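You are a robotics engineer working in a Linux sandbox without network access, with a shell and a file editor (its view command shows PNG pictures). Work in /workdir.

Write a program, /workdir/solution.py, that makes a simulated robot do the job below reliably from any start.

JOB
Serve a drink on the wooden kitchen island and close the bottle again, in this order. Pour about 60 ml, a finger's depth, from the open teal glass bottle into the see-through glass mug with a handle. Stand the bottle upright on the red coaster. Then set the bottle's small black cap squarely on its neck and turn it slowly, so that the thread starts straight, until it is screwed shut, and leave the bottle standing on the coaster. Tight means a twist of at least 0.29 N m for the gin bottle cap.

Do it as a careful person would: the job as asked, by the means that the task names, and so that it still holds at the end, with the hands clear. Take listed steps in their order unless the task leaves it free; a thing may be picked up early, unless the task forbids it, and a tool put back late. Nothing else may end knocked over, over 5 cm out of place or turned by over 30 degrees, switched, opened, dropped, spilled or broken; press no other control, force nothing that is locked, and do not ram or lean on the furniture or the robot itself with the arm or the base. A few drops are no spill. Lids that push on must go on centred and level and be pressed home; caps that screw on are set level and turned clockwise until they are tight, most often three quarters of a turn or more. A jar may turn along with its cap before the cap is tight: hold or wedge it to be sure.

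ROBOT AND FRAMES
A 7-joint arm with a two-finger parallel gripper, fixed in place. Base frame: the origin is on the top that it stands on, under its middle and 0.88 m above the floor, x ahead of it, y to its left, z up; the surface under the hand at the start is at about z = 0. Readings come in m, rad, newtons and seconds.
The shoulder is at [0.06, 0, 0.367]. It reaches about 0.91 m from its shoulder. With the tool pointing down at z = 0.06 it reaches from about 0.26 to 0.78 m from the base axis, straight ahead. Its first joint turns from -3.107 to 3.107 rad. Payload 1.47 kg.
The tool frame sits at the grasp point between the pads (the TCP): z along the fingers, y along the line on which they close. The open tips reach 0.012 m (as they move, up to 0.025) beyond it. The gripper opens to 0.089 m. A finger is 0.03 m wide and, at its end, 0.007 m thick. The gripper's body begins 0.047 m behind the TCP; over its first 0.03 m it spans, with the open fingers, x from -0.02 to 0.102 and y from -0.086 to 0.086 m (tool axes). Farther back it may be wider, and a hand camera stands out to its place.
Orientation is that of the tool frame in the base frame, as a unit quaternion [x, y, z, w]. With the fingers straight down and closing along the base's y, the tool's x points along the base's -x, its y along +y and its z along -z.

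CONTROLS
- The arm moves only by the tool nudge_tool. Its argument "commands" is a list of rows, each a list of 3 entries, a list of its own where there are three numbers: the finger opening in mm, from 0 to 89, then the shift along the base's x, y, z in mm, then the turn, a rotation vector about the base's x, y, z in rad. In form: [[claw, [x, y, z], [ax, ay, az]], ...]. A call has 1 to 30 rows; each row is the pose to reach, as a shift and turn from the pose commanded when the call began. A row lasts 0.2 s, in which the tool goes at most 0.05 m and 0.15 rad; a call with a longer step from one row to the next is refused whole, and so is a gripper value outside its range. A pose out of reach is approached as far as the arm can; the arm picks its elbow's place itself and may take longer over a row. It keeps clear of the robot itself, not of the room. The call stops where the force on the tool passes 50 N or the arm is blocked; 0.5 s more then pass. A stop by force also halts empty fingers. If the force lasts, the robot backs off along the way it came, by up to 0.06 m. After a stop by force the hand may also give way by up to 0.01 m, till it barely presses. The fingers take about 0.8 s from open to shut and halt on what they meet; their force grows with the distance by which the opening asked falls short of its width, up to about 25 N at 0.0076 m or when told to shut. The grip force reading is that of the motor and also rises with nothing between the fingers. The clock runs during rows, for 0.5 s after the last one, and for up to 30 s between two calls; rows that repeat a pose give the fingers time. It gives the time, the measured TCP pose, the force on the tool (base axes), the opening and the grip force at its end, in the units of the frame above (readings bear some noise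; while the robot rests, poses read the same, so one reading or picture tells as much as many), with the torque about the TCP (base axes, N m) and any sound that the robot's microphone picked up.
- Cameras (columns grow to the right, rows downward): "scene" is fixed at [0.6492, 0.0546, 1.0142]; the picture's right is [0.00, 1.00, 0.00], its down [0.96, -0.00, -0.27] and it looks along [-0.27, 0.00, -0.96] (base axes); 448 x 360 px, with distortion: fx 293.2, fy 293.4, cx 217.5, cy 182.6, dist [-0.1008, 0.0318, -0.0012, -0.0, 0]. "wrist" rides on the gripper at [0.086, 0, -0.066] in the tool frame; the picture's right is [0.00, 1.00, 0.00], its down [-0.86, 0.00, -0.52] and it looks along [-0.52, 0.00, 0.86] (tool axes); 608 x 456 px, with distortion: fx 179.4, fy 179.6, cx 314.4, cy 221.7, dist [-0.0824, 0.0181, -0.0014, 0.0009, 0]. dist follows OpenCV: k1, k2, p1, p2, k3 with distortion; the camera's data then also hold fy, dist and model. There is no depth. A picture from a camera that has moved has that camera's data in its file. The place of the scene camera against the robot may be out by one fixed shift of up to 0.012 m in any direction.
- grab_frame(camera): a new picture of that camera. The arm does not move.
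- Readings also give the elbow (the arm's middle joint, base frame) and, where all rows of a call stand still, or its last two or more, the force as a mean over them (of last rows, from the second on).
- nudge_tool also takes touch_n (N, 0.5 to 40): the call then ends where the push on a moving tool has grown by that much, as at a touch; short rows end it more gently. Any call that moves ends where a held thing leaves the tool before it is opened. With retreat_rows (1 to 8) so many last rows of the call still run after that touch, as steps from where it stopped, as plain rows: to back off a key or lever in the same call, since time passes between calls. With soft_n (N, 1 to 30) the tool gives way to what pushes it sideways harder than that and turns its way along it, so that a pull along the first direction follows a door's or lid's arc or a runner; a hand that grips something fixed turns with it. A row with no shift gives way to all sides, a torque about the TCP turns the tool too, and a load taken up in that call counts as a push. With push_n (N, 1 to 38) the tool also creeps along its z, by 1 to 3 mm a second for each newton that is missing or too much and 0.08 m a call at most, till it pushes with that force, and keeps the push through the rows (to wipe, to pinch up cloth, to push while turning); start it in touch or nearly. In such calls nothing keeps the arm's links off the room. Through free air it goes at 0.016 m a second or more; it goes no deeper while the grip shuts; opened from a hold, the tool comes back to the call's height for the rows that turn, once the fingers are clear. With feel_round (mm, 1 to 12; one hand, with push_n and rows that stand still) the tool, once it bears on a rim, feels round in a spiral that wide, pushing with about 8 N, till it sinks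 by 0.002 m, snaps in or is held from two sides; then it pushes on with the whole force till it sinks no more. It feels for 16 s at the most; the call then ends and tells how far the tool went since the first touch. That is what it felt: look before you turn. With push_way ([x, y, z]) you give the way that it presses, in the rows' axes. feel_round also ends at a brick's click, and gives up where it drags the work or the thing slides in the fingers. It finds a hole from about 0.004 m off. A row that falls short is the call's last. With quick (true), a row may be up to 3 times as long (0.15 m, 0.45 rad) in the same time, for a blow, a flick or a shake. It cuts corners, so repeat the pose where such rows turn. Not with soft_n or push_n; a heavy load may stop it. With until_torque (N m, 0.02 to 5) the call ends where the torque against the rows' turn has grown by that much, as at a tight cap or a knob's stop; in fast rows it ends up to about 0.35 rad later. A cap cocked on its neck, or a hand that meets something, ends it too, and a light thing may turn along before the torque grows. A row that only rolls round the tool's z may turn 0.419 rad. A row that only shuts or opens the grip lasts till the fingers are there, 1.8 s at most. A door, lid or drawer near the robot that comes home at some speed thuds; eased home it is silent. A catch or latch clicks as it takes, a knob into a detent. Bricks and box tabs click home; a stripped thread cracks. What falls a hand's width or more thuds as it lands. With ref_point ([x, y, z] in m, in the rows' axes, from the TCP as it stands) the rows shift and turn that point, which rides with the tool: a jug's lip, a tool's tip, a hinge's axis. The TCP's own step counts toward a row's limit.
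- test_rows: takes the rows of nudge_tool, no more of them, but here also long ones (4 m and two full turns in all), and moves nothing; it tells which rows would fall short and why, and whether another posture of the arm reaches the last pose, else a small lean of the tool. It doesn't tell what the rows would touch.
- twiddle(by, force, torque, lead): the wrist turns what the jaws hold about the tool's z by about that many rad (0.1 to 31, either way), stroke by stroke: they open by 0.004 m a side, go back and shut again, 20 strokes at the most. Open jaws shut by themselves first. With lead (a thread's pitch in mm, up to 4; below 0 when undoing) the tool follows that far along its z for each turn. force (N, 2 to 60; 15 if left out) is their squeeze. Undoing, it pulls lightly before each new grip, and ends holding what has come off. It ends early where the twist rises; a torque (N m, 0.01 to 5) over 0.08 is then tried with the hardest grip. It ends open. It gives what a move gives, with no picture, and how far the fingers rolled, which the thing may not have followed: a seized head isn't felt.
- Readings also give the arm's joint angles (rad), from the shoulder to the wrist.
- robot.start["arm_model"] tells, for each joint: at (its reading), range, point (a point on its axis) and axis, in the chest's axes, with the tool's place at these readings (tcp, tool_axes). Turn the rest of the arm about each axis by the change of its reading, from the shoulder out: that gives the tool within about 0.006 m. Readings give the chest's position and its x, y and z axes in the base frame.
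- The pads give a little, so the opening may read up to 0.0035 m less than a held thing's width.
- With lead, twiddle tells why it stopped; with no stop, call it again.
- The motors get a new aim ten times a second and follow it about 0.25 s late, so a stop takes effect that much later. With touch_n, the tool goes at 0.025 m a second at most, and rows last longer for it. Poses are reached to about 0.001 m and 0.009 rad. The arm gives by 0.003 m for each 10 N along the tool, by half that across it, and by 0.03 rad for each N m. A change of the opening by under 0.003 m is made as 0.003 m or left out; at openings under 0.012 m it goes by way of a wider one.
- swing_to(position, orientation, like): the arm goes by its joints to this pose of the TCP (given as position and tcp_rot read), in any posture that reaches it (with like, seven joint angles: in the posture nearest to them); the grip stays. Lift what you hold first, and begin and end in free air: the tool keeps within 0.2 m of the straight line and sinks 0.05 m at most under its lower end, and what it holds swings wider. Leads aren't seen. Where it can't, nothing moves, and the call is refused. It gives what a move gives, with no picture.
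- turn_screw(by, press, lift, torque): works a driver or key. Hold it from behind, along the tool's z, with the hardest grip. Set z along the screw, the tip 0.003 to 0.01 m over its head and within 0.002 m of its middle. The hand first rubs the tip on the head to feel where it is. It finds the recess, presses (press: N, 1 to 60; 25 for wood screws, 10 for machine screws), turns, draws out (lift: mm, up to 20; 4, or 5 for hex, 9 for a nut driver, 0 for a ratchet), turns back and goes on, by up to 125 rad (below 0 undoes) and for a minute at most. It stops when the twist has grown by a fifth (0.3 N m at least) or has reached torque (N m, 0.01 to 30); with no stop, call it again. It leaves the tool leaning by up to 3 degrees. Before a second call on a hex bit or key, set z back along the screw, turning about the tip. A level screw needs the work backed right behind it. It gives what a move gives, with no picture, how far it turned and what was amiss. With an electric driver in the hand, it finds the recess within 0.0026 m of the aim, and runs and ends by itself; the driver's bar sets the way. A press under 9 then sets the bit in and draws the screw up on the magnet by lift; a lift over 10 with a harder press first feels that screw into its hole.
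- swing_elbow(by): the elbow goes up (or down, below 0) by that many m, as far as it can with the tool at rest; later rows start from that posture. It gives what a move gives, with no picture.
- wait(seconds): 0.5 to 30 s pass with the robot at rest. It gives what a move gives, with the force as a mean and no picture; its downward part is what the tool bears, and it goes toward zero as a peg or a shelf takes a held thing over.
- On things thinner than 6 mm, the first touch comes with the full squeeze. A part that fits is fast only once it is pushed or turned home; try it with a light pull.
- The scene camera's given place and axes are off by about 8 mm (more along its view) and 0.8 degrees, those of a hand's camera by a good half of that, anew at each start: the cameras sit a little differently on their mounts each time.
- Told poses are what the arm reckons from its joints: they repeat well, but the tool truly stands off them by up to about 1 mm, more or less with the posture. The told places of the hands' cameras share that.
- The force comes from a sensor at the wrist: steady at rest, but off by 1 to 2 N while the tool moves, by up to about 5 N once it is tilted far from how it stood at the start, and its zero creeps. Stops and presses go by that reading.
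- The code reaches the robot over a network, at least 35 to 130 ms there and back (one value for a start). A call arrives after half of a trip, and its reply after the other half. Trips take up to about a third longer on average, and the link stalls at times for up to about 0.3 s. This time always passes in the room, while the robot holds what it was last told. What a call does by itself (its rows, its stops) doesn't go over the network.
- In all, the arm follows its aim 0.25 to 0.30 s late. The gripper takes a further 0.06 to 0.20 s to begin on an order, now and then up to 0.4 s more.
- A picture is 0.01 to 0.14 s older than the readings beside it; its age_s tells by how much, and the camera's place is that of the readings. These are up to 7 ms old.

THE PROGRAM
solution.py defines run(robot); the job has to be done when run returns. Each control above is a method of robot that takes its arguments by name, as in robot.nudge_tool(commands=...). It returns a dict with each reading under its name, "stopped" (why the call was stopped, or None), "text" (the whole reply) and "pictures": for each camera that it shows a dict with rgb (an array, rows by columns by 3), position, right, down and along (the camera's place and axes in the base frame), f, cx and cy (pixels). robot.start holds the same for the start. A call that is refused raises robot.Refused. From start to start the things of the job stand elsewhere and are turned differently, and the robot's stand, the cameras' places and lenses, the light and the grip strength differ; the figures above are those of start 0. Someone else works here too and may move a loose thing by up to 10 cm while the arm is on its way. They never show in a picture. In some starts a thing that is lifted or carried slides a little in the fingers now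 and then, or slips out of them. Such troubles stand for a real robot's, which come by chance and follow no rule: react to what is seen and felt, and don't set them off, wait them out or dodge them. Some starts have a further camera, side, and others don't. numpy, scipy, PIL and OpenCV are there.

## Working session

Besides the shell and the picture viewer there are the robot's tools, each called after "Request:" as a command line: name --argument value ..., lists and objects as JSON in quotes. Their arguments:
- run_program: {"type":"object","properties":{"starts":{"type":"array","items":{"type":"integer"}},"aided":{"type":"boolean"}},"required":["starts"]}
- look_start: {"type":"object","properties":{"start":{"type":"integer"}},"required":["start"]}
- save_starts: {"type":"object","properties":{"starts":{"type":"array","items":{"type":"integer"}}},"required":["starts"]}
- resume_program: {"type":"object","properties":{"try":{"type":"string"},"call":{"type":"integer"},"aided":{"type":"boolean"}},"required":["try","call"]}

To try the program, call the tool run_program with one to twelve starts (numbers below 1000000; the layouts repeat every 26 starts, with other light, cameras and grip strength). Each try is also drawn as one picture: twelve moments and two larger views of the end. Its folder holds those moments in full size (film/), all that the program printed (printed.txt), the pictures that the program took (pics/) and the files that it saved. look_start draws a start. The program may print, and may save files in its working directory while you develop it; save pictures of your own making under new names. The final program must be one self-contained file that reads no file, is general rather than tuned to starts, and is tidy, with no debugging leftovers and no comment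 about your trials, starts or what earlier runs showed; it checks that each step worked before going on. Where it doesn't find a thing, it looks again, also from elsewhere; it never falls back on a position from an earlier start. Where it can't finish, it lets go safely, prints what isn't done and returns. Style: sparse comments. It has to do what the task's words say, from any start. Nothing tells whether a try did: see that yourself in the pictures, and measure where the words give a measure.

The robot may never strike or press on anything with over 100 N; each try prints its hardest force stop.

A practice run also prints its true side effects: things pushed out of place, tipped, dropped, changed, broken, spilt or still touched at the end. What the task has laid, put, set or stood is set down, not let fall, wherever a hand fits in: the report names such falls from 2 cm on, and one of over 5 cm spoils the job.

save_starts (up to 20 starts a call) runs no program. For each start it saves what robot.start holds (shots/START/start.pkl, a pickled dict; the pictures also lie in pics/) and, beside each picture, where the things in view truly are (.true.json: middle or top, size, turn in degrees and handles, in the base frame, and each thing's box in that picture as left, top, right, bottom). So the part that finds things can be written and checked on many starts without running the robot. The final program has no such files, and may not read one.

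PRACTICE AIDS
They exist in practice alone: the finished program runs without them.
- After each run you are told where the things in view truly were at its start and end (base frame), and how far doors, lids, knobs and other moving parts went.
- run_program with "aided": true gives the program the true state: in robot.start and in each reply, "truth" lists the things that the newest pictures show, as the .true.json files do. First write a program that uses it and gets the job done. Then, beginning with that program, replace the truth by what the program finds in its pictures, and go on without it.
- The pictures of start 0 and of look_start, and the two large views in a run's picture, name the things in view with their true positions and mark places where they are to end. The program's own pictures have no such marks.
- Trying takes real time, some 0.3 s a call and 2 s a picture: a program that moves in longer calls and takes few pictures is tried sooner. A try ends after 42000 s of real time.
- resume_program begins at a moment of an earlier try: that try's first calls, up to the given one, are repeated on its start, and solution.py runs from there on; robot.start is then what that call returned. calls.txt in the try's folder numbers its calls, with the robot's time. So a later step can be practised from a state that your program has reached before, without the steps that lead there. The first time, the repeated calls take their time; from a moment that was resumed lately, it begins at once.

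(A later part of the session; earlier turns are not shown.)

```bash
cd /workdir; cat src/f_job.py
```

```text
GRASP_Z, CARRY_Z, HIGH_Z, CAP_CARRY_Z = 0.118, 0.27, 0.36, 0.31
DRINK_N = 0.55
TIGHT_NM, PRESS_N = 0.3, 37
SURVEY_SCORE = {"coaster": 0.5, "bottle": 0.4, "cap": 0.54, "mug": 0.48}
SURVEY_POSES = ((0.4, -0.08, -1.1), (0.62, -0.08, -1.1), (0.3, -0.08, -1.7), (0.72, 0.0, -1.1), (0.5, 0.02, -1.1))
TAKE_LEAN, LEAVE_LEAN = -0.45, 1.12
CAP_CLAW = 66
STEPS = ("pour the drink", "stand the bottle on the coaster", "set the cap on", "screw the cap shut")
POUR, STAND, CAP_ON, SCREW = STEPS


class Job:
    def __init__(self, robot):
        self.arm = Arm(robot)
        self.eyes = Eyes(self.arm)
        self.room = None
        self.place = {}
        self.done = set()
        self.poured = self.threaded = 0.0
        self.holding = self.cap_pose = None
        self.ring = self.first_ring = self.weight = None

    def work(self):
        self.survey()
        if STAND not in self.done:
            self.take_bottle()
            if POUR not in self.done:
                self.pour()
            self.stand_bottle()
        if CAP_ON not in self.done:
            self.set_cap(*self.take_cap())
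        self.screw_cap()
        self.tighten()

    # Planning

    def posts(self, *names):
        """Upright posts that stand for things; the coaster's keep room for the bottle."""
        mug, bottle = [(0.04, 0.1), (0.06, 0.085)], [(0.05, 0.19), (0.025, 0.255)]
        return [(self.place[name], *size) for name in names for size in (mug if name == "mug" else bottle)]

    def choose(self, options, posts=(), with_bottle=False):
        """Of (cost, choice, poses) options, the choice whose poses suit the arm best."""
        best = (np.inf, None)
        for cost, choice, poses in sorted(options, key=lambda option: option[0]):
            extra = 0
            for pose in poses:
                joints = self.arm.posture(*pose) if cost + extra < best[0] else None
                gap = -1 if joints is None else self.room.clearance(*self.arm.balls(joints, with_bottle), posts)
                if gap < -0.01:
                    break
                strain = max(0, abs(joints[6]) - 2.8) + abs(joints[2]) + max(0, 1.2 - joints[3]) / 2
                extra = max(extra, 3 * strain + 40 * max(0, 0.04 - gap))
            else:
                best = min(best, (cost + extra, choice), key=lambda pair: pair[0])
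        if best[1] is None:
            raise NoWay("there is no free way for the arm")
        return best[1]

    def side_way(self, spot):
        """The yaw from which to hold a bottle standing at spot, and how far to draw back from it."""
        options = []
        for yaw in np.arange(-2.6, 0.05, 0.1) + self.room.yaw:
            for back in (0.17, 0.12, 0.075):
                poses = [(at(spot, z) - by * level(yaw), sideways(yaw))
                         for by, z in ((0, GRASP_Z), (back, GRASP_Z), (back, HIGH_Z))]
                options.append((0.5 * abs(yaw - self.room.yaw + 1.3) + 15 * (0.17 - back), (yaw, back), poses))
        return self.choose(options, self.posts("mug"))

    def rise(self):
        position = self.arm.position
        if position[2] < HIGH_Z - 0.02:
            reach = np.hypot(position[0] - 0.06, position[1])
            self.arm.follow([(at(position, HIGH_Z) - max(0, reach - 0.7) * level(bearing(position)), self.arm.axes)])

    # Finding things

    def locate(self, score, views, near, reach, z=0.0, step=0.006, avoid=()):
        """The spot on the island's free strip where a shape fits best, and its score in the three best views."""
        def fit(spots, gap):
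            feet = self.room.point(*spots.T, z)
            free = (spots[:, 1] > 0) & (spots[:, 1] < 0.32)
            for spot, radius in avoid:
                free &= np.linalg.norm(feet[:, :2] - spot, axis=1) > radius
            return np.where(free, np.sort([score(view, feet, gap) for view in views], 0)[-3:].mean(0), -1)

        centre = near[:2] @ self.room.along[:2], self.room.inset(near)
        spot, value = search(fit, centre, reach, step, step / 6)
        return self.room.point(*spot)[:2], value

    def survey(self):
        """Looks along the island from its side, from more and more places till all is found."""
        self.rise()
        views = [self.eyes.wrist()]
        self.room = self.room or find_island(views + [self.eyes.scene()])
        names = ["coaster"] * (not self.bottle_z()) + ["bottle"] + ["cap"] * (CAP_ON not in self.done) + ["mug"]
        for count, (ahead, inset, turn) in enumerate(SURVEY_POSES):
            poses = [(self.room.point(ahead, inset, 0.4), leaning(self.room.yaw + turn + 0.2 * k, 0.9))
                     for k in range(6)]
            self.arm.swing(*self.choose([(0.3 * k, pose, [pose]) for k, pose in enumerate(poses)]))
            views.append(self.eyes.wrist())
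            missing = self.find_all(names, views, 1.03 - 0.03 * count) if count else True
            if not missing:
                return
        raise Failed(f"the {missing} is not to be seen")

    def find_all(self, names, views, strictness):
        """Finds the things in the wrist views and the scene; tells the first that is missing."""
        scene, found = self.eyes.scene(), {}
        for name in names:
            avoid = {"mug": [(spot, 0.06) for spot in found.values()], "cap": [((0, 0), 0.27)]}.get(name, ())
            spot, value = self.locate(SCORES[name], views if name == "coaster" else views + [scene],
                                      self.room.point(0.55, 0.16), (0.42, 0.16), step=0.007, avoid=avoid)
            if value < strictness * SURVEY_SCORE[name]:
                return name
            found[name] = spot
            if name == "coaster":
                seen, value = self.locate(coaster_score, [scene], spot, 0.054)
                if value > 0.6:
                    self.eyes.scene_shift += at(spot - seen, 0)
                    scene = scene.placed(scene.position + at(spot - seen, 0), scene.axes)
        self.place.update(found)

    def refind(self, name, views, least, z=0.0, needed=True):
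        """Looks for a thing near where it was; tells how far it has gone."""
        was = self.place[name]
        spot, value = self.locate(SCORES[name], views, was, 0.13, z, 0.005)
        if value > least:
            self.place[name] = spot
        elif needed and np.linalg.norm(spot - was) > 0.012:
            raise Failed(f"the {name} is not where it was")
        return np.linalg.norm(self.place[name] - was)

    def bottle_z(self):
        on_coaster = self.place and np.linalg.norm(self.place["bottle"] - self.place["coaster"]) < 0.045
        return COASTER_Z if on_coaster else 0.0

    def check_standing(self, within):
        if np.linalg.norm(self.place["bottle"] - self.place["coaster"]) > within:
            self.done.discard(STAND)
            raise Failed("the bottle is off the middle of the coaster")

    # The bottle

    def take_bottle(self):
        arm, eyes = self.arm, self.eyes
        for _ in range(4):
            yaw, back = self.side_way(self.place["bottle"])
            axes, way, z = sideways(yaw), level(yaw), self.bottle_z()
            self.rise()
            arm.swing(at(self.place["bottle"], HIGH_Z) - back * way, axes)
            scene = [eyes.scene()]
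            if max(self.refind(name, scene, 0.6, needed=False) for name in ("bottle", "mug")) > 0.03:
                continue
            arm.claw = 89
            arm.move(at(self.place["bottle"], GRASP_Z) - back * way, axes)
            if self.refind("bottle", [eyes.wrist()], 0.25, z) > 0.03:
                continue
            arm.settle(at(self.place["bottle"], GRASP_Z + z) - 0.08 * way, axes, 0.002)
            if self.refind("bottle", [eyes.wrist()], 0.25, z) < 0.012:
                break
        else:
            raise Failed("the bottle does not stay in its place")
        grasp = at(self.place["bottle"], GRASP_Z + z)
        arm.settle(grasp - 0.055 * way, axes)
        arm.feel(grasp, axes, 4, 0.008)
        if np.linalg.norm(arm.position - grasp) > 0.006:
            raise Failed("the fingers did not get round the bottle")
        empty = arm.force[2]
        arm.grip(0)
        if not 0.076 < arm.width < 0.086:
            raise Failed("the bottle was not grasped")
        self.holding = "bottle"
        self.ring = self.first_ring = eyes.held_ring(np.array([RING_Z - GRASP_Z, 0, 0]))
        arm.move(grasp + 0.02 * UP, axes, pace=0.005)
        self.weight = empty - arm.force[2]
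        self.check_hold(0.008)

    def check_hold(self, slide=np.inf):
        """Sees how the bottle sits in the fingers now."""
        if self.arm.width < 0.076:
            raise Failed("the bottle slipped out")
        self.ring = self.eyes.held_ring(self.ring)
        if self.slid() > slide:
            raise Failed("the bottle slid in the fingers")

    def slid(self):
        return self.first_ring[0] - self.ring[0]

    def lift(self):
        self.arm.move(at(self.arm.position, CARRY_Z + self.slid()), pace=0.02)

    def carry(self, position, yaw, roll):
        """Takes the bottle to another pose, turning it about the point that suits the arm."""
        axes, options = self.arm.axes, []
        yaw0 = yaw + wrapped(heading(axes[:, 2]) - yaw)
        for lever in (0.0, 0.1, 0.2, 0.3):
            start = np.r_[self.arm.position - lever * level(yaw0), yaw0, self.arm.roll]
            poses = [(step[:3] + lever * level(step[3]), sideways(*step[3:]))
                     for step in np.linspace(start, np.r_[position - lever * level(yaw), yaw, roll], 7)[1:]]
            options.append((lever, poses, poses[:-1]))
        self.arm.travel(self.choose(options, with_bottle=True), pace=0.025, turn=0.1)

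    def upright_pose(self, foot, yaw):
        """The tool pose that stands the bottle upright on foot, as it sits in the fingers now."""
        pitch = np.arctan2(self.ring[2] - self.first_ring[2], self.ring[0])
        axes = sideways(yaw) @ rot([0, pitch, 0])
        return foot + RING_Z * UP - axes @ self.ring, axes

    def set_down(self, spot, z, yaw, back):
        arm = self.arm
        self.check_hold()
        position, axes = self.upright_pose(at(spot, z + 0.04), yaw)
        if arm.position[2] > position[2] + 0.01:
            arm.travel([(at(position, arm.position[2]), axes), (position, axes)], pace=0.02)
            self.check_hold()
            arm.move(*self.upright_pose(at(spot, z + 0.03), yaw), pace=0.01)
        position, axes = self.upright_pose(at(spot, z - 0.015), yaw)
        if not arm.feel(position, axes, 5):
            raise Failed("nothing was felt under the bottle")
        self.place["bottle"] = spot
        self.draw_back(back)

    def draw_back(self, by):
        arm = self.arm
        arm.grip(89)
        self.holding = None
        start, way = arm.position, arm.axes[:, 2] * [1, 1, 0]
        arm.move(start - 0.06 * way, pace=0.012)
        arm.move(start - by * way)

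    def stand_bottle(self):
        self.check_hold()
        self.lift()
        for _ in range(4):
            yaw, back = self.side_way(self.place["coaster"])
            self.carry(at(self.place["coaster"], CARRY_Z + self.slid()) - min(back, 0.1) * level(yaw), yaw, 0)
            if self.refind("coaster", [self.eyes.scene()], 0.72, needed=False) < 0.03:
                break
        self.set_down(self.place["coaster"], COASTER_Z, yaw, back)
        self.refind("bottle", [self.eyes.wrist()], 0.25, COASTER_Z)
        bare, value = self.locate(coaster_score, [self.eyes.scene()], self.place["coaster"], 0.13,
                                  avoid=[(self.place["bottle"], 0.035)])
        if value > 0.68:
            self.place["coaster"] = bare
        self.check_standing(0.012)
        self.done.add(STAND)

    # Pouring

    def pour_pose(self, yaw, tilt):
        axes = sideways(yaw, tilt)
        lip = self.ring + [NECK_TOP - RING_Z, -NECK_RADIUS, 0]
        position = at(self.place["mug"], 0.112) - 0.018 * level(yaw + np.pi / 2) - axes @ lip
        position[2] = max(position[2], 0.125 + 0.1 * max(0, 1.3 - tilt))
        return position, axes

    def watch_pose(self):
        """A pose on the way to the mug from which the wrist camera sees it beside the bottle."""
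        options = []
        for turn in np.arange(-3.0, -1.5, 0.1):
            for back in (0.1, 0.05):
                yaw = self.room.yaw + turn
                position = at(self.place["mug"], 0.24) - 0.1 * level(yaw + np.pi / 2) - back * level(yaw)
                options.append((abs(turn + 2.6) + 6 * (0.1 - back), (position, yaw), [(position, sideways(yaw, 0.9))]))
        return self.choose(options, with_bottle=True)

    def pour_way(self):
        options = [(abs(turn + 2.6), yaw, [self.pour_pose(yaw, tilt) for tilt in (1.3, 1.8, 0.9)])
                   for turn in np.arange(-3.6, -1.9, 0.1) for yaw in [turn + self.room.yaw]]
        return self.choose(options, with_bottle=True)

    def pour(self):
        arm, eyes = self.arm, self.eyes
        for _ in range(4):
            self.lift()
            self.check_hold(0.02)
            self.carry(*self.watch_pose(), 0.9)
            self.check_hold(0.028)
            if self.refind("mug", [eyes.wrist(), eyes.scene()], 0.38) > 0.03:
                continue
            yaw = self.pour_way()
            self.carry(at(self.pour_pose(yaw, 0.9)[0], 0.24), yaw, 0.9)
            arm.move(*self.pour_pose(yaw, 0.9), pace=0.015)
            if self.refind("mug", [eyes.wrist(), eyes.scene()], 0.48, needed=False) < 0.02:
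                break
        else:
            raise Failed("the mug does not stay in its place")
        self.check_hold(0.032)
        try:
            self.meter(yaw)
        finally:
            arm.follow([self.pour_pose(yaw, tilt) for tilt in np.arange(arm.roll - 0.1, 0.85, -0.1)], turn=0.12)

    def meter(self, yaw):
        """Tips the bottle step by step till it runs briskly, and rests till the drink is out."""
        arm, flow = self.arm, Flow(1.655 - 0.065 * (self.weight - 7))
        wanted, before = DRINK_N - self.poured, self.poured
        arm.travel([self.pour_pose(yaw, tilt) for tilt in np.linspace(0.9, min(flow.likely - 0.1, 1.55), 4)],
                   pace=0.02, turn=0.07)
        flow.tip(arm.time, arm.roll)
        self.check_hold(0.035)
        while (to_go := flow.time_for(wanted) - arm.time) > 1.05:
            if flow.rested > 2 and to_go > 5.5:
                if arm.roll > 2.3:
                    raise Failed("the bottle has run dry")
                arm.move(*self.pour_pose(yaw, np.clip(flow.tilt_for(1.7 * wanted), arm.roll + 0.01, arm.roll + 0.07)))
                flow.tip(arm.time, arm.roll)
            flow.weighed(*arm.weigh())
            self.poured = before + flow.odds @ flow.by(arm.time)
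        time.sleep(max(to_go, 0))
        self.done.add(POUR)

    # The cap

    def cap_way(self, spot):
        options = []
        for lean in (0.0, 0.2, 0.35, 0.5, 0.65, 0.8, LEAVE_LEAN):
            for aside in np.arange(-1.75, 1.8, 0.25):
                axes = leaning(bearing(spot) + aside, lean)
< truncated lines 323-331 >
... key=lambda fit: fit[0])
        return end

    def come_over_cap(self, axes):
        self.rise()
        self.arm.swing(at(self.place["cap"], HIGH_Z) - 0.06 * level(bearing(self.place["cap"])), axes)
        self.arm.claw = CAP_CLAW
        self.arm.move(at(self.place["cap"], CAP_CARRY_Z), axes)

    def turning_spot(self):
        """A spot near the cap, and a yaw, with room for a quarter turn."""
        spot, room = self.place["cap"], self.room
        spots = [spot] + [room.point(ahead, inset)[:2]
                          for ahead in np.arange(0.35, 0.7, 0.04) for inset in (0.07, 0.13)]
        options = [(10 * np.linalg.norm(to - spot) + abs(turn + 1.3), (to, room.yaw + turn),
                    [tip_pose(*to, room.yaw + turn, lean, up) for up in (0, 0.28) for lean in (LEAVE_LEAN, TAKE_LEAN)])
                   for to in spots for turn in (-1.3, -1.7, -0.9)]
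        return self.choose(options, self.posts("mug", "bottle", "coaster"))

    def turning_way(self, end):
        """Steps (x, y, yaw, lean) that give the cap a quarter turn, or else take it to where they can."""
        spot, (to, yaw), options = self.place["cap"], self.turning_spot(), []
        for turn in ALL_ROUND[::2]:
            take, askew = (yaw, 0) if end[2] else (heading(end), 8 * abs(np.sin(2 * turn)))
            take += turn
            ways = [(3 * lean + askew + cost, leave, lean, lean) for lean in (0, 0.4, 0.8, LEAVE_LEAN)
                    for cost, leave in ((0, yaw if end[2] else yaw + turn), (4, take), (5, yaw))]
            if end[2] < 0 or end[2] == turn == 0:
                ways.append((-1.5, yaw, TAKE_LEAN, LEAVE_LEAN))
            for cost, leave, first, last in ways:
                yaws = bearing(spot) + wrapped(np.array([take, leave]) - bearing(spot))
                steps = np.linspace([*spot, yaws[0], first], [*to, yaws[1], last], 6)
                poses = [tip_pose(*steps[0], up) for up in (0, 0.28)] + [tip_pose(*step, 0.025) for step in steps]
                options.append((cost + 0.3 * np.ptp(yaws), steps, poses))
        return self.choose(options, self.posts("mug", "bottle"))

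    def turn_cap(self, end):
        """Brings a cap that is hard to reach, lies or is upside down one step nearer to standing ready."""
        arm = self.arm
        for _ in range(2):
            steps = self.turning_way(end)
            yaw, lean = steps[0, 2:]
            self.come_over_cap(leaning(yaw, lean))
            arm.settle(*tip_pose(*steps[0], 0.035), 0.002)
            if abs(end @ level(yaw)) < 0.5 or self.cap_end([self.eyes.wrist()], [end]) @ end > 0:
                break
            end = -end
        beyond = 0.0045 if lean < 0 and not end[2] else 0.008 * max(lean, 0)
        steps[0, :2] = self.place["cap"] + beyond * level(yaw)[:2]
        if arm.feel(*tip_pose(*steps[0]), 4):
            raise Failed("the fingers did not get round the cap")
        arm.grip(0)
        self.check_cap(0.02, 0.044)
        arm.travel([tip_pose(*step, 0.025) for step in steps], pace=0.012, turn=0.1)
        arm.feel(*tip_pose(*steps[-1], -0.006), 3, 0.003)
        self.place["cap"] = steps[-1, :2]
        arm.grip(CAP_CLAW)

    def sight_cap(self):
        """Looks at the cap from close by; tells where its closed end points, and the tool's yaw and lean."""
        for _ in range(4):
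            yaw, lean = self.cap_way(self.place["cap"])
            self.come_over_cap(leaning(yaw, lean))
            far = self.eyes.wrist()
            if self.refind("cap", [far], 0.33) > 0.02:
                continue
            self.arm.move(at(self.place["cap"], 0.09), leaning(yaw, lean), pace=0.03)
            near = self.eyes.wrist()
            if self.refind("cap", [near], 0.27) < 0.02:
                return self.cap_end([far, near], [UP, *level(ALL_ROUND / 2)]), yaw, lean
        raise Failed("the cap does not stay in its place")

    def spare_spot(self):
        """A free spot for the bottle that leaves the arm a way to the cap."""
        cap, trial = self.place["cap"], copy.copy(self)
        spots = [self.room.point(ahead, inset)[:2] for ahead in np.arange(0.35, 0.8, 0.06) for inset in (0.07, 0.19)]
        for spot in sorted(spots, key=lambda spot: -abs(bearing(spot) - bearing(cap))):
            if min(np.linalg.norm(spot - self.place[name]) for name in ("mug", "coaster", "cap")) > 0.125:
                trial.place = {**self.place, "bottle": spot}
                with contextlib.suppress(NoWay):
                    trial.cap_way(cap)
                    trial.side_way(spot)
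                    trial.turning_way(level(bearing(cap)))
                    return spot
        raise Failed("the cap is out of reach")

    def free_cap(self):
        """Stands the bottle aside for as long as it takes to fetch the cap from behind it."""
        spot = self.spare_spot()
        yaw, back = self.side_way(spot)
        self.done.discard(STAND)
        self.take_bottle()
        self.lift()
        self.carry(at(spot, CARRY_Z + self.slid()), yaw, 0)
        self.set_down(spot, 0.0, yaw, back)
        self.turn_cap(self.sight_cap()[0])
        self.take_bottle()
        self.stand_bottle()

    def take_cap(self):
        """Tells where the cap's foot is in the tool frame, and the lean at which the tool holds it level."""
        arm, eyes = self.arm, self.eyes
        for _ in range(7):
            try:
                end, yaw, lean = self.sight_cap()
                if end[2] > 0 and lean < 0.6:
                    break
                self.turn_cap(end)
            except NoWay:
                self.free_cap()
        else:
            raise Failed("the cap does not stand ready")
        axes = leaning(yaw, lean)
        arm.settle(at(self.place["cap"], 0.055), axes, 0.0015)
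        if arm.feel(at(self.place["cap"], 0.026 + 0.008 * lean), axes, 4):
            raise Failed("the fingers did not get round the cap")
        self.place["cap"] = self.locate(cap_score, [eyes.wrist()], self.place["cap"], 0.012, step=0.002)[0]
        foot = axes.T @ (at(self.place["cap"], 0) - arm.position) * [1, 0, 1]
        arm.grip(0)
        self.holding = "cap"
        self.cap_pose = arm.position, axes
        self.check_cap()
        arm.move(arm.position + 0.02 * UP, axes, pace=0.005)
        arm.move(self.way_up(axes), axes, pace=0.03)
        self.check_cap()
        return foot, lean

    def way_up(self, axes):
        """Where to lift the cap to: towards the bottle, if there is room."""
        start = self.arm.position
        towards, options = level(heading(self.place["bottle"] - start[:2])), []
        for by in (0.0, 0.05, 0.1):
            top = at(start, CAP_CARRY_Z) + by * towards
            options.append((-10 * by, top, [(point, axes) for point in np.linspace(start, top, 6) if by]))
        return self.choose(options, self.posts("mug", "bottle"))

    def check_cap(self, least=0.031, most=0.037):
        if not least < self.arm.width < most:
            raise Failed("the cap is not between the fingers")

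    def find_neck(self, foot, axes):
        arm, ahead = self.arm, axes[:, 0] * [1, 1, 0] / np.hypot(*axes[:2, 0])
        for _ in range(4):
            position = at(self.place["bottle"], COASTER_Z + NECK_TOP + 0.015) - axes @ foot - 0.035 * ahead
            arm.move(at(position, CAP_CARRY_Z), axes, pace=0.03)
            arm.settle(position, axes, 0.002)
            self.check_cap()
            view = [self.eyes.wrist()]
            if self.refind("bottle", view, 0.3, COASTER_Z) < 0.012:
                self.check_standing(0.025)
                return self.locate(neck_score, view, self.place["bottle"], 0.007, COASTER_Z, 0.001)[0]
        raise Failed("the bottle does not stay in its place")

    def rim_contact(self, foot):
        """Presses lightly; tells where the rim bears on the cap, from the middle of the cap's foot."""
        arm, force, torque = self.arm, self.arm.force, self.arm.torque
        press = -0.003 * UP - 0.0005 * level(bearing(arm.position))
        arm.nudge([(press * share, (0, 0, 0)) for share in (0.33, 0.67, 1, 1, 1)])
        force = arm.force - force
        return np.cross(UP, arm.torque - torque - np.cross(arm.axes @ foot, force))[:2] / max(force[2], 4)

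    def set_cap(self, foot, lean):
        """Lowers the level cap on the neck; where it meets the rim, lifts it and tries further to that side."""
        arm, axes = self.arm, leaning(bearing(self.place["bottle"]), lean)
        aim = at(self.find_neck(foot, axes), COASTER_Z + NECK_TOP) - axes @ foot
        guesses, rim = grid(aim, 0.006, 0.0002), aim[2]
        odds = (1 + np.sum((guesses - aim[:2]) ** 2, axis=1) / 0.003 ** 2) ** -4
        for _ in range(20):
            arm.move(at(guesses[odds.argmax()], aim[2] + 0.012), axes, pace=0.015)
            if not any(arm.feel(at(arm.position, aim[2] - depth), axes, force, 0.002)
                       for depth, force in ((0.008, 2), (0.034, 3))):
                raise Failed("the neck was not felt")
            if arm.position[2] < rim - 0.012:
                break
            rim, ways = max(rim, arm.position[2]), guesses - arm.position[:2]
            apart = np.linalg.norm(ways, axis=1) + 1e-6
            odds *= 1 - 0.9 * np.exp(-(apart / 0.0006) ** 4)
            odds *= 1.05 + np.tanh(ways @ self.rim_contact(foot) / apart / 0.008)
            arm.move(at(arm.position, aim[2] + 0.015), axes, pace=0.006)
        else:
            raise Failed("the cap did not go over the neck")
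        self.place["bottle"] = (arm.position + arm.axes @ foot)[:2]
        arm.grip(55)
        self.holding, self.threaded = None, 0.0
        self.done.add(CAP_ON)
        arm.move(at(arm.position, CAP_CARRY_Z), axes, pace=0.015)

    def find_top(self):
        """Finds the capped bottle from above; a place that agrees with the picture stays as it was felt."""
        arm, felt = self.arm, self.place["bottle"]
        for _ in range(4):
            yaw = bearing(self.place["bottle"])
            position, axes = at(self.place["bottle"], 0.32) - 0.05 * level(yaw), leaning(yaw, 0)
            if np.linalg.norm(arm.position - position) > 0.15:
                arm.swing(at(position, HIGH_Z), axes)
            arm.move(position, axes)
            if self.refind("bottle", [self.eyes.wrist()], 0.3, COASTER_Z) < 0.012:
                if np.linalg.norm(self.place["bottle"] - felt) < 0.005:
                    self.place["bottle"] = felt
                return self.check_standing(0.025)
        raise Failed("the bottle does not stay in its place")

    def over_bottle(self, z, spin):
        """Points the tool straight down at the cap, with the last joint at this angle."""
        arm, spot = self.arm, self.place["bottle"]
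        arm.spin_to(spin)
        axes = leaning(heading(arm.axes[:, 0]), 0)
        arm.settle(at(spot, z), axes)
        return axes

    def screw_cap(self):
        arm = self.arm
        self.find_top()
        arm.move(at(self.place["bottle"], 0.3))
        axes = self.over_bottle(0.285, -2.7)
        arm.settle(at(self.place["bottle"], 0.257), axes)
        arm.grip(0)
        if 0.02 < arm.width < 0.031:
            self.done.discard(CAP_ON)
        self.check_cap()
        arm.nudge([((0, 0, 0), (0, 0, 0))] * 6, push_n=5)
        height, spin = arm.position[2], arm.joints[6]
        stuck = any(arm.nudge([((0, 0, 0), (0, 0, -rate * k)) for k in range(1, count + 1)], push_n=5, until_torque=0.2)
                    for rate, count in ((0.05, 28), (0.1, 20), (0.1, 16)))
        if stuck and self.threaded + height - arm.position[2] < 0.0012:
            arm.spin_to(max(spin - 0.3, -3), 0.1)
            raise Failed("the thread did not start straight")
        self.threaded += height - arm.position[2]
        arm.grip(89)

    def tighten(self):
        """Presses the palm on the cap, so that the bottle cannot spin, and turns."""
        arm, spot = self.arm, self.place["bottle"]
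        axes = self.over_bottle(0.22, -1.5)
        arm.weigh()
        zero = arm.torque[2]
        if not arm.feel(at(spot, 0.195), axes, 3, 0.002):
            raise Failed("the cap was not felt")
        out = level(bearing(spot))
        shifted, tipped = np.zeros(3), np.zeros(3)
        for _ in range(5):
            depth = np.clip((PRESS_N - arm.force[2]) / 1600, -0.009, 0.009)
            shift = at(spot - arm.position[:2], -depth) - 0.25 * depth * out
            tip = np.cross(arm.axes[:, 2], -UP) + 0.9 * depth * np.cross(UP, out)
            arm.nudge([(shift * k / 3, tip * k / 3) for k in (1, 2, 3)])
            shifted, tipped = shifted + shift, tipped + tip
        tight = 0
        while tight < 4 and arm.joints[6] < 2.5:
            if arm.nudge([((0, 0, 0), rot(tipped) @ -UP * 0.05 * k) for k in (1, 2, 3)]):
                break
            tight += arm.torque[2] - zero > TIGHT_NM
        arm.nudge([(-shifted * k / 6, -tipped * k / 6) for k in range(1, 7)])
        arm.move(at(arm.position, 0.3), pace=0.02)
        if tight < 4:
            raise Failed("the cap did not come tight")
        self.done.add(SCREW)
        self.over_bottle(0.32, 0.0)
        self.find_top()

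    def let_go(self):
        """Puts back what the hand holds and takes the hand clear."""
        arm = self.arm
        if self.holding == "bottle" and arm.width > 0.07:
            self.place["bottle"] = spot = self.place["coaster" if POUR in self.done else "bottle"]
            yaw, back = self.side_way(spot)
            if np.linalg.norm(arm.position[:2] - spot) > 0.02 or arm.axes[2, 0] < 0.97:
                self.lift()
                self.carry(at(spot, CARRY_Z + self.slid()), yaw, 0)
            self.set_down(spot, self.bottle_z(), heading(arm.axes[:, 2]), back)
        elif self.holding == "cap" and arm.width > 0.02 and arm.position[2] > 0.04:
            position, axes = self.cap_pose
            arm.travel([(at(arm.position, CAP_CARRY_Z), arm.axes), (at(position, CAP_CARRY_Z), axes),
                        (position + 0.025 * UP, axes)], pace=0.025)
            arm.feel(position - 0.004 * UP, axes, 3)
        elif arm.axes[2, 2] > -0.4 and np.linalg.norm(arm.position[:2] - self.place["bottle"]) < 0.075:
            self.draw_back(0.075)
        arm.grip(max(arm.claw, CAP_CLAW))
        self.holding = None
        self.rise()
        arm.grip(89)


def run(robot):
    job, troubles = Job(robot), []
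    while len(troubles) < 24:
        try:
            job.work()
            return
        except (Failed, robot.Refused) as trouble:
            print("Trouble:", trouble)
            troubles.append(str(trouble))
        try:
            job.let_go()
        except (Failed, robot.Refused) as trouble:
            print("Trouble in letting go:", trouble)
        slip = any(words in troubles[-1] for words in ("slid", "slipped", "left the tool"))
        if troubles.count(troubles[-1]) > 3 and not slip:
            break
    print("Not done:", "; ".join(step for step in STEPS if step not in job.done))
```

```bash
cd /workdir; sed -n 318,334p src/f_job.py; cat src/z_log.py src/z_res.py
```

```text
    def cap_way(self, spot):
        options = []
        for lean in (0.0, 0.2, 0.35, 0.5, 0.65, 0.8, LEAVE_LEAN):
            for aside in np.arange(-1.75, 1.8, 0.25):
                axes = leaning(bearing(spot) + aside, lean)
                poses = [(at(spot, z), axes) for z in (0.03 if lean < 0.6 else 0.09, 0.12, 0.21, CAP_CARRY_Z)]
                options.append((2 * lean + 0.3 * abs(aside), (bearing(spot) + aside, lean), poses))
        return self.choose(options, self.posts("mug", "bottle"))

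    def cap_end(self, views, lines):
        """The way that the cap's closed end points, along the line that fits best."""
        sight = views[-1].position - at(self.place["cap"], 0)
        fits = [cap_fit(views, self.place["cap"], line * np.copysign(1, line @ sight)) for line in lines]
        _, self.place["cap"], end = max(fits, key=lambda fit: fit[0])
        return end

    def come_over_cap(self, axes):


import pickle as _pk, sys as _sys, time as _time
class _Stop(Exception): pass
class _Logged:
    def __init__(s,robot):
        s.r=robot; s.start=robot.start; s.Refused=robot.Refused; s.T={}; s.meta=[]; s.calls=[]; s.last=robot.start; s.n=0; s.shown={}
        s.take(robot.start)
    def take(s,r):
        t=r.get('truth') or []
        if isinstance(t,dict): t=t.get('things',[])
        for a in t: s.T[a['name']]=a
    def __getattr__(s,name):
        def call(**kw):
            s.n+=1; r=getattr(s.r,name)(**kw); s.take(r)
            if name=='grab_frame':
                f=_sys._getframe(1); st=[]
                while f and len(st)<6: st.append(f.f_code.co_name); f=f.f_back
                if not s.meta: print('grab keys',list(r))
                s.meta.append(dict(n=s.n,cam=kw['camera'],stack=st,reading={k:s.last[k] for k in ('position','tcp_rot','gripper_width','time_s')},truth={k:s.T[k] for k in s.T if k in ('gin bottle','glass mug','coaster','gin bottle cap')}))
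                _pk.dump(s.meta,open('meta.pkl','wb'))
                if 'position' in r and np.linalg.norm(np.subtract(r['position'],s.last['position']))>0.00015: print('   drift',np.subtract(r['position'],s.last['position']))
                return r
            if 'position' not in r: return r
            s.last=r; out=''; s.calls.append(dict(n=s.n,name=name,**{k:r.get(k) for k in ('time_s','position','tcp_rot','mean force','wrist_torque')})); _pk.dump(s.calls,open('calls.pkl','wb'))
            for k,n in (('gin bottle','B'),('glass mug','M'),('coaster','C'),('gin bottle cap','K')):
                if k in s.T:
                    a=s.T[k]; v=(tuple(a['centre']),a.get('yaw'),a.get('tilt'))
                    if s.shown.get(k)!=v:
                        s.shown[k]=v; out+=' %s%s y%s t%s'%(n,list(v[0]),v[1],v[2])
                        c=Rotation.from_quat(r['tcp_rot']).as_matrix().T@(np.array(v[0])-r['position'])
                        if np.linalg.norm(c)<0.06: out+=' in%s'%np.round(c*1000).astype(int).tolist()
            print(' #%d'%s.n,name[:5],r['time_s'],r['position'],'F',r.get('mean force',r['wrist_force']),'T',r['wrist_torque'],'w',r['gripper_width'],'g',r['grasp_force'],'q',np.round(r['joint angles'],2).tolist(),out,(r['stopped'] or '')[:70])
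            return r
        return call
def _wrap(name):
    f=getattr(Job,name)
    def g(s,*a,**k):
        print('==',name)
        if name==_STOP_AT: raise _Stop()
        if name=='meter' and _SKIP: s.done.add(POUR); return
        try: return f(s,*a,**k)
        finally:
            if name=='meter': print('  poured',s.poured,'weight',s.weight)
    setattr(Job,name,g)
for _n in 'survey take_bottle pour meter stand_bottle take_cap turn_cap free_cap set_cap screw_cap tighten let_go'.split(): _wrap(_n)
_fw=Flow.weighed
def _weighed(s,m,w):
    _fw(s,m,w); o=s.odds@s.onsets; print('  > flow %.3f onset %.2f +- %.2f'%(s.odds@s.by(m),np.degrees(o),np.degrees(np.sqrt(s.odds@(s.onsets-o)**2))))
Flow.weighed=_weighed
_rc=Job.rim_contact
def _rim_contact(s,f):
    r=_rc(s,f); print('  > contact',np.round(r*1000)); return r
Job.rim_contact=_rim_contact
_loc=Job.locate
def _locate(s,score,views,near,reach,z=0.0,step=0.006,avoid=()):
    t=_time.process_time(); spot,v=_loc(s,score,views,near,reach,z,step,avoid)
    n=score.__name__[:-6]; T=s.arm.robot.T.get(dict(bottle='gin bottle',neck='gin bottle',mug='glass mug',coaster='coaster',cap='gin bottle cap')[n]); e=''
    if T: e='err %s'%np.round((spot-T['centre'][:2]+(0.015*level(np.radians(T['yaw']))[:2] if n=='mug' else 0))*1000,1)
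    print('  >',_sys._getframe(2).f_code.co_name,n,np.round(spot,4),'%.2f'%v,np.round([score(w,at(spot,z)[None],0.001)[0] for w in views],2),e,'%.1fs'%(_time.process_time()-t),'fit 0',np.round(s.eyes.mount_axes@s.eyes.wrist_shift*1000,1))
    return spot,v
Job.locate=_locate
_hr=Eyes.held_ring
def _held(s,e):
    r=_hr(s,e); print('  > ring',np.round(r*1000,1)); return r
Eyes.held_ring=_held
_ce=Job.cap_end
def _cap_end(s,views,lines):
    if len(lines)>1:
        sight=views[-1].position-at(s.place['cap'],0); v=[cap_fit(views,s.place['cap'],l*np.copysign(1,l@sight))[0]/len(views) for l in lines]
        print('  > up %.2f lying %.2f'%(v[0],max(v[1:])))
    e=_ce(s,views,lines); K=s.arm.robot.T.get('gin bottle cap'); print('  > end',np.round(e,2),np.round(s.place['cap'],4),K and (K['centre'],K['yaw'],K['tilt'])); return e
Job.cap_end=_cap_end
def _flip(s):
    s.survey()
    if not getattr(s,'flipped',0):
        s.flipped=1; rng=np.random.default_rng(int(s.arm.robot.start['pictures']['scene']['rgb'].sum())); kind=rng.integers(3); print('KIND',kind)
        Job.cap_end=lambda s,v,l:l[0]
        for _ in range(3):
            s.come_over_cap(leaning(*s.cap_way(s.place['cap']))); s.refind('cap',[s.eyes.wrist()],0.42)
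            st=s.turning_way(-UP); s.turn_cap(-UP)
            if st[0,3]<0: break
        if kind==0: s.turn_cap(level(st[-1,2]))
        if kind==1: s.turn_cap(level(st[-1,2]+rng.uniform(-1,1)*0+np.pi)); 
        if kind==2:
            to=s.place['cap']; a=s.arm; y=st[-1,2]; s.come_over_cap(leaning(y,0)); a.move(*tip_pose(*to,y,0,0.03)); a.feel(*tip_pose(*(to-0.003*level(y)[:2]),y,0),4); a.grip(0)
            y2=y+rng.uniform(0.4,2.9); a.travel([tip_pose(*to,k,0,0.02) for k in np.linspace(y,y2,5)]); a.feel(*tip_pose(*to,y2,0,-0.005),3); a.grip(89)
        Job.cap_end=_cap_end; print('NOW FIX')
    s.take_cap(); s.arm.robot.grab_frame(camera='wrist'); print('HELD',s.arm.robot.T.get('gin bottle cap')); s.let_go(); raise _Stop()
if _STOP_AT=='flip': Job.work=_flip
_work=Job.work
def _near(s):
    if not getattr(s,'prepared',0):
        s.survey(); a=s.arm; R=s.room; rng=np.random.default_rng(int(a.robot.start['pictures']['scene']['rgb'].sum()))
        s.done.add(POUR)
        foot,lean=s.take_cap(); s.prepared=1
        for k in range(200):
            to=s.place['coaster']+rng.uniform(0.085,0.1)*level(R.yaw+rng.uniform(-2.5,2.5))[:2]
            if not 0.03<R.inset(to)<0.23: continue
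            tr=copy.copy(s); tr.place={**s.place,'bottle':s.place['coaster']}
            try: tr.cap_way(to); continue
            except NoWay: pass
            try: yaw=s.choose([(abs(t),bearing(to)+t,[(at(to,z),leaning(bearing(to)+t,lean)) for z in (0.025,0.12,0.31)]) for t in np.arange(-1.75,1.8,0.25)],s.posts('mug','bottle')); break
            except NoWay: pass
        else: print('NO SPOT'); raise _Stop()
        ax=leaning(yaw,lean); p=at(to,0)-ax@foot; print('PUT',to)
        a.move(at(p,0.31),ax); a.move(p+0.02*UP,ax); a.feel(p-0.005*UP,ax,3); a.grip(66); s.holding=None; s.rise(); a.grip(89)
    _work(s)
if _STOP_AT=='near': Job.work=_near
def _ends(s):
    s.survey(); a=s.arm; E=s.eyes; out=[]; rng=np.random.default_rng(int(a.robot.start['pictures']['scene']['rgb'].sum()))
    s.done.add(POUR); s.take_bottle(); s.stand_bottle(); a.claw=66
    def shoot(end,ways):
        for yaw,lean,z in ways:
            try: ax=leaning(yaw,lean); s.choose([(0,1,[(at(s.place['cap'],h),ax) for h in (z,0.31)])],s.posts('bottle','mug'))
            except NoWay: continue
            s.come_over_cap(ax); a.move(at(s.place['cap'],z),ax); v=E.wrist()
            s.place['cap']=np.array(a.robot.T['gin bottle cap']['centre'][:2])
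            out.append(dict(view=dict(vars(v)),end=end,truth=a.robot.T['gin bottle cap'],lean=lean,z=z)); _pk.dump(out,open('ends.pkl','wb'))
    def K(): return a.robot.T['gin bottle cap']
    Job.cap_end=lambda s,v,l:l[0]
    shoot(UP,[(bearing(s.place['cap']),0.0,0.09),(bearing(s.place['cap']),0.35,0.09)])
    for _ in range(3):
        st=s.turning_way(-UP); s.turn_cap(-UP)
        if st[0,3]<0: break
        shoot(UP,[(bearing(s.place['cap']),0.0,0.09)])
    y=st[-1,2]; end=-level(y)
    shoot(end,[(y,0,0.09),(y+np.pi,0,0.09),(y,-0.45,0.06),(y+np.pi,-0.45,0.06),(bearing(s.place['cap']),0,0.09)])
    y2=y+rng.uniform(1.0,2.2); to=s.place['cap']; s.come_over_cap(leaning(y,0)); a.move(*tip_pose(*to,y,0,0.03)); a.feel(*tip_pose(*to,y,0),4); a.grip(0)
    a.travel([tip_pose(*to,k,0,0.02) for k in np.linspace(y,y2,5)]); a.feel(*tip_pose(*to,y2,0,-0.005),3); a.grip(66); end=-level(y2)
    shoot(end,[(y2,0,0.09),(y2-np.pi,0,0.09),(y2,-0.45,0.06),(y2-np.pi,-0.45,0.06),(y2,0.35,0.09)])
    for _ in range(3):
        st=s.turning_way(-end); s.turn_cap(-end)
        if st[0,3]<0: break
        end=rot(UP*(st[-1,2]-st[0,2]))@end
    shoot(-UP,[(bearing(s.place['cap']),0.0,0.09),(bearing(s.place['cap']),0.35,0.09)])
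    raise _Stop()
if _STOP_AT=='ends': Job.work=_ends
def _inspect(s):
    a=s.arm; m=s.place['mug']; s.rise(); R=s.room; ah=m@R.along[:2]
    o=[]
    for t in np.arange(-2.4,-0.8,0.1):
        for z in (0.025,0.045,0.07):
            ax=sideways(R.yaw+t,np.pi/2); p=at(m,z)-0.03*ax[:,0]; p=p-ax[:,2]*(R.inset(p)+0.04)/-np.sin(t)
            o.append((abs(t+1.6)+30*z,(p,ax),[(p,ax),(at(p,HIGH_Z),ax)]))
    p,ax=s.choose(o,s.posts('bottle','mug')); a.swing(at(p,HIGH_Z),ax); a.move(p,ax); s.eyes.wrist(); s.rise()
_sb=Job.stand_bottle
def _sb2(s):
    _sb(s)
    if not _SKIP:
        try: _inspect(s)
        except Failed as e: print('inspect failed',e)
    if _STOP_AT=='level': raise _Stop()
Job.stand_bottle=_sb2
_run=run
def run(robot):
    import traceback
    try: _run(_Logged(robot))
    except _Stop: pass
    except Exception: traceback.print_exc(file=_sys.stdout)
    print('\n'*2500)

_init=Job.__init__
def _init2(s,robot):
    st=dict(robot.start); print('start keys',list(st))
    if 'wrist' not in (st.get('pictures') or {}): st['pictures']=robot.r.grab_frame(camera='wrist')['pictures']
    robot.start=st; _init(s,robot); s.done|={POUR,STAND}
    c,yaw=((0.507,-0.016),0.0) if st['position'][1]<0.3 else ((0.27,0.356),np.pi/4)
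    s.room=Room(*_ROOMS[int(yaw>0)]); s.place=dict(bottle=np.array(c),coaster=np.array(c))
Job.__init__=_init2
_ROOMS=[(-4.218847493575595e-15, 0.14400000000000002), (0.774999999999993, 0.16)]
```

```bash
cd /workdir; cat src/a_geo.py src/b_arm.py
```

```text
"""Pour a drink into the mug, stand the bottle on the coaster and screw its cap on."""
import contextlib
import copy
import time

import cv2
import numpy as np
from scipy.spatial.transform import Rotation

UP = np.array([0.0, 0.0, 1.0])
ALL_ROUND = np.arange(32) * np.pi / 16

# Shapes, as (radius, height) from the foot upwards.
BOTTLE = [(0.0394, 0.005), (0.0394, 0.168), (0.0143, 0.2095)]
MUG = [(0.038, 0.0), (0.038, 0.1)]
CAP = [(0.0175, 0.0), (0.0175, 0.024)]
NECK_RADIUS, NECK_TOP, RING_Z = 0.0135, 0.243, 0.217
COASTER_Z = 0.006


class Failed(Exception):
    pass


class NoWay(Failed):
    pass


def rot(vector):
    return Rotation.from_rotvec(vector).as_matrix()


def rotvec(matrix):
    return Rotation.from_matrix(matrix).as_rotvec()


def level(angle):
    return np.stack([np.cos(angle), np.sin(angle), 0.0 * angle], -1)


def at(xy, z):
    return np.array([xy[0], xy[1], z])


def heading(way):
    return np.arctan2(way[1], way[0])


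def wrapped(angle):
    return (angle + np.pi) % (2 * np.pi) - np.pi


def bearing(xy):
    return np.arctan2(xy[1], xy[0] - 0.06)


def leaning(yaw, lean):
    """Tool axes: fingers down, tipped by lean towards yaw, the camera on that side."""
    z = np.sin(lean) * level(yaw) - np.cos(lean) * UP
    x = np.cos(lean) * level(yaw) + np.sin(lean) * UP
    return np.c_[x, np.cross(z, x), z]


def sideways(yaw, roll=0.0):
    """Tool axes: fingers level along yaw, the camera on top, then rolled to the left."""
    return leaning(yaw, np.pi / 2) @ rot([0, 0, -roll])


def tip_pose(x, y, yaw, lean, up=0.0):
    """The tool pose in which the fingers, shut on the cap, end just over this spot of the top, or higher by up."""
    axes = leaning(yaw, lean)
    return np.array([x, y, 0.0025 + 0.015 * abs(np.sin(lean)) + up]) - 0.023 * axes[:, 2], axes


def grid(centre, half, step):
    span = np.arange(-half, half + step / 2, step)
    return np.stack(np.meshgrid(span, span), -1).reshape(-1, 2) + np.asarray(centre)[:2]


# Balls (x, y, z, radius) that cover the hand and a held bottle, in the tool frame.
HAND_BALLS = np.array([
    [0, 0, -0.25, 0.06], [0, 0, -0.20, 0.055], [0, 0, -0.16, 0.05], [0, 0, -0.12, 0.045],
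    [0, 0.04, -0.085, 0.04], [0, -0.04, -0.085, 0.04], [0, 0.06, -0.04, 0.025],
    [0, -0.06, -0.04, 0.025], [0, 0.045, -0.005, 0.017], [0, -0.045, -0.005, 0.017], [0.075, 0, -0.07, 0.035]])
BOTTLE_BALLS = np.array([[x, 0, 0, 0.047] for x in (-0.10, -0.06, -0.02, 0.02)])


class Arm:
    """The robot's readings and moves, and a model of its joints for planning."""

    def __init__(self, robot):
        self.robot = robot
        self.reading = robot.start
        self.claw = 89
        model = robot.start["arm_model"]
        chest = np.array(robot.start["chest position"])
        self.zero = np.array(model["at"])
        self.range = np.array(model["range"])
        self.pivots = np.array(model["point"]) + chest
        self.hinges = np.array(model["axis"]) / np.linalg.norm(model["axis"], axis=1)[:, None]
        self.tool = np.array(model["tcp"]) + chest, rot(rotvec(np.array(model["tool_axes"]).T))

    position = property(lambda self: np.array(self.reading["position"]))
    axes = property(lambda self: Rotation.from_quat(self.reading["tcp_rot"]).as_matrix())
    roll = property(lambda self: np.arctan2(self.axes[2, 1], self.axes[2, 0]))
    time = property(lambda self: self.reading["time_s"])
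    joints = property(lambda self: np.array(self.reading["joint angles"]))
    width = property(lambda self: self.reading["gripper_width"])
    force = property(lambda self: np.array(self.reading["wrist_force"]))
    torque = property(lambda self: np.array(self.reading["wrist_torque"]))

    def chain(self, joints):
        turns = rot(self.hinges * (joints - self.zero)[:, None])
        axes, shift, pivots, hinges = np.eye(3), np.zeros(3), [], []
        for turn, pivot, hinge in zip(turns, self.pivots, self.hinges):
            pivots.append(axes @ pivot + shift)
            hinges.append(axes @ hinge)
            shift = shift + axes @ (pivot - turn @ pivot)
            axes = axes @ turn
        return axes @ self.tool[0] + shift, axes @ self.tool[1], np.array(pivots), np.array(hinges)

    def solve(self, position, axes, seed):
        """Joint angles near seed that reach the pose with room to spare, or None."""
        joints, (low, high) = np.array(seed, float), (self.range + [0.06, -0.06]).T
        for _ in range(40):
            tcp, now, pivots, hinges = self.chain(joints)
            error = np.r_[position - tcp, 0.3 * rotvec(axes @ now.T)]
            if np.linalg.norm(error) < 5e-4:
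                return joints if np.linalg.norm(pivots[4] - pivots[1]) < 0.644 else None
            jacobian = np.vstack([np.cross(hinges, tcp - pivots).T, 0.3 * hinges.T])
            for _ in range(2):
                step = jacobian.T @ np.linalg.solve(jacobian @ jacobian.T + 1e-4 * np.eye(6), error)
                jacobian[:, (joints >= high) & (step > 0) | (joints <= low) & (step < 0)] = 0
            joints = np.clip(joints + step * min(1, 0.3 / np.abs(step).max()), low, high)
        return None

    def posture(self, position, axes):
        """Joint angles with the elbow up and the wrist above the line of the fingers."""
        facing = bearing(position - 0.25 * axes[:, 2])
        if axes[2, 2] > -0.4:
            aside = (facing - heading(axes[:, 2]) + 1) % (2 * np.pi) - 1
            roll = np.arctan2(axes[2, 1], axes[2, 0])
            seed = [facing, 0.9, 0, 1.6, 0.9 * (aside - np.pi), 0.8 + 0.5 * aside, 2.8 - roll]
        else:
            seed = [bearing(position), 0.1, 0, 1.9, 0, 1.0, wrapped(facing - heading(axes[:, 0]))]
        return self.solve(position, axes, seed)

    def balls(self, joints, with_bottle):
        tcp, axes, pivots, hinges = self.chain(joints)
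        held = np.vstack([HAND_BALLS, BOTTLE_BALLS]) if with_bottle else HAND_BALLS
        forearm = pivots[4] - np.outer(np.linspace(0, 0.32, 9), hinges[4])
        return np.vstack([tcp + held[:, :3] @ axes.T, forearm]), np.r_[held[:, 3], 0.07, [0.055] * 8]

    def nudge(self, steps, **options):
        """Runs (shift, turn) rows; tells whether the call was stopped."""
        rows = [[self.claw, (1000 * np.asarray(shift, float)).tolist(), np.asarray(turn, float).tolist()]
                for shift, turn in steps]
        self.reading = self.robot.nudge_tool(commands=rows, **options)
        return bool(self.reading["stopped"])

    def follow(self, poses, pace=0.04, turn=0.14, **options):
        """Goes through the poses; tells whether it was stopped on the way."""
        path, (last, last_axes) = [], (self.position, self.axes)
        for position, axes in poses:
            shift, twist = position - last, rotvec(axes @ last_axes.T)
            count = int(max(np.linalg.norm(shift) / pace, np.linalg.norm(twist) / turn)) + 1
            path += [(last + shift * k / count, rot(twist * k / count) @ last_axes) for k in range(1, count + 1)]
            last, last_axes = position, axes
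        path += [] if options else path[-1:]
        origin, size = (self.position, self.axes), min(30, int(2.9 / turn))
        for first in range(0, len(path), size):
            part = path[first:first + size]
            if self.nudge([(p - origin[0], rotvec(a @ origin[1].T)) for p, a in part], **options):
                return True
            origin = part[-1]
        return False

    def travel(self, poses, **speeds):
        if self.follow(poses, **speeds) or np.linalg.norm(self.position - poses[-1][0]) > 0.015:
            raise Failed(self.reading["stopped"] or "the arm fell short of a move")

    def move(self, position, axes=None, **speeds):
        self.travel([(position, self.axes if axes is None else axes)], **speeds)

    def settle(self, position, axes, within=0.0008):
        self.move(position, axes)
        for _ in range(3):
            if np.linalg.norm(self.position - position) > within:
                self.move(position, axes)

    def feel(self, position, axes, force, pace=0.004):
        """Goes slowly to the pose; tells whether it touched something first."""
        return self.follow([(position, axes)], pace=pace, touch_n=force)

    def spin_to(self, angle, rate=0.35):
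        """Turns the last joint to this angle."""
        by = angle - self.joints[6]
        count = min(30, int(abs(by) / rate) + 1)
        self.nudge([((0, 0, 0), self.axes[:, 2] * by * k / count) for k in range(1, count + 1)])

    def swing(self, position, axes):
        joints = self.posture(position, axes)
        if joints is None:
            raise Failed("a pose is out of reach")
        for _ in range(3):
            try:
                self.reading = self.robot.swing_to(position=position.tolist(), like=joints.tolist(),
                                                   orientation=Rotation.from_matrix(axes).as_quat().tolist())
                break
            except self.robot.Refused:
                self.move(*self.chain((self.joints + joints) / 2)[:2])
        if np.linalg.norm(self.position - position) > 0.015:
            raise Failed("the arm fell short of a swing")

    def grip(self, opening):
        self.claw = opening
        self.nudge([((0, 0, 0), (0, 0, 0))] * 2)

    def weigh(self, seconds=0.5):
        """The time and the weight that the tool bears."""
        self.reading = self.robot.wait(seconds=seconds)
        return self.time, -self.reading["mean force"][2]


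class Room:
    """The island's edge, and what the arm has to keep clear of."""

    def __init__(self, yaw, offset):
        self.yaw, self.offset = yaw, offset
        self.along, self.out = level(yaw), level(yaw + np.pi / 2)

    def point(self, ahead, inset, z=0.0):
        return np.multiply.outer(ahead, self.along) + np.multiply.outer(self.offset - inset, self.out) + z * UP

    def inset(self, points):
        return self.offset - points[..., :2] @ self.out[:2]

    def clearance(self, centres, radii, posts):
        """The least gap to upright posts (xy, radius, height), the robot's stand and the kitchen things."""
        z, inset = centres[:, 2], self.inset(centres)
        gaps = [np.linalg.norm(np.maximum(centres - [0.14, 0.23, 0.11], 0), axis=1)]
        for start, height in ((np.where(centres @ self.along > 0.7, 0.28, 0.26), 0.14), (0.40, 0.42)):
            gaps.append(np.hypot(np.maximum(start - inset, 0), np.maximum(z - height, 0)))
        for xy, radius, height in [*posts, ((0.03, 0), 0.11, 0.45), ((-0.1, 0.18), 0.04, 1.0)]:
            aside = np.linalg.norm(centres[:, :2] - xy, axis=1) - radius
            gaps.append(np.hypot(np.maximum(aside, 0), np.maximum(z - height, 0)))
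        over_top = np.hypot(np.minimum(inset, 0), np.maximum(z, 0)) - radii
        return min((np.array(gaps) - radii).min(), 3 * over_top.min())
```

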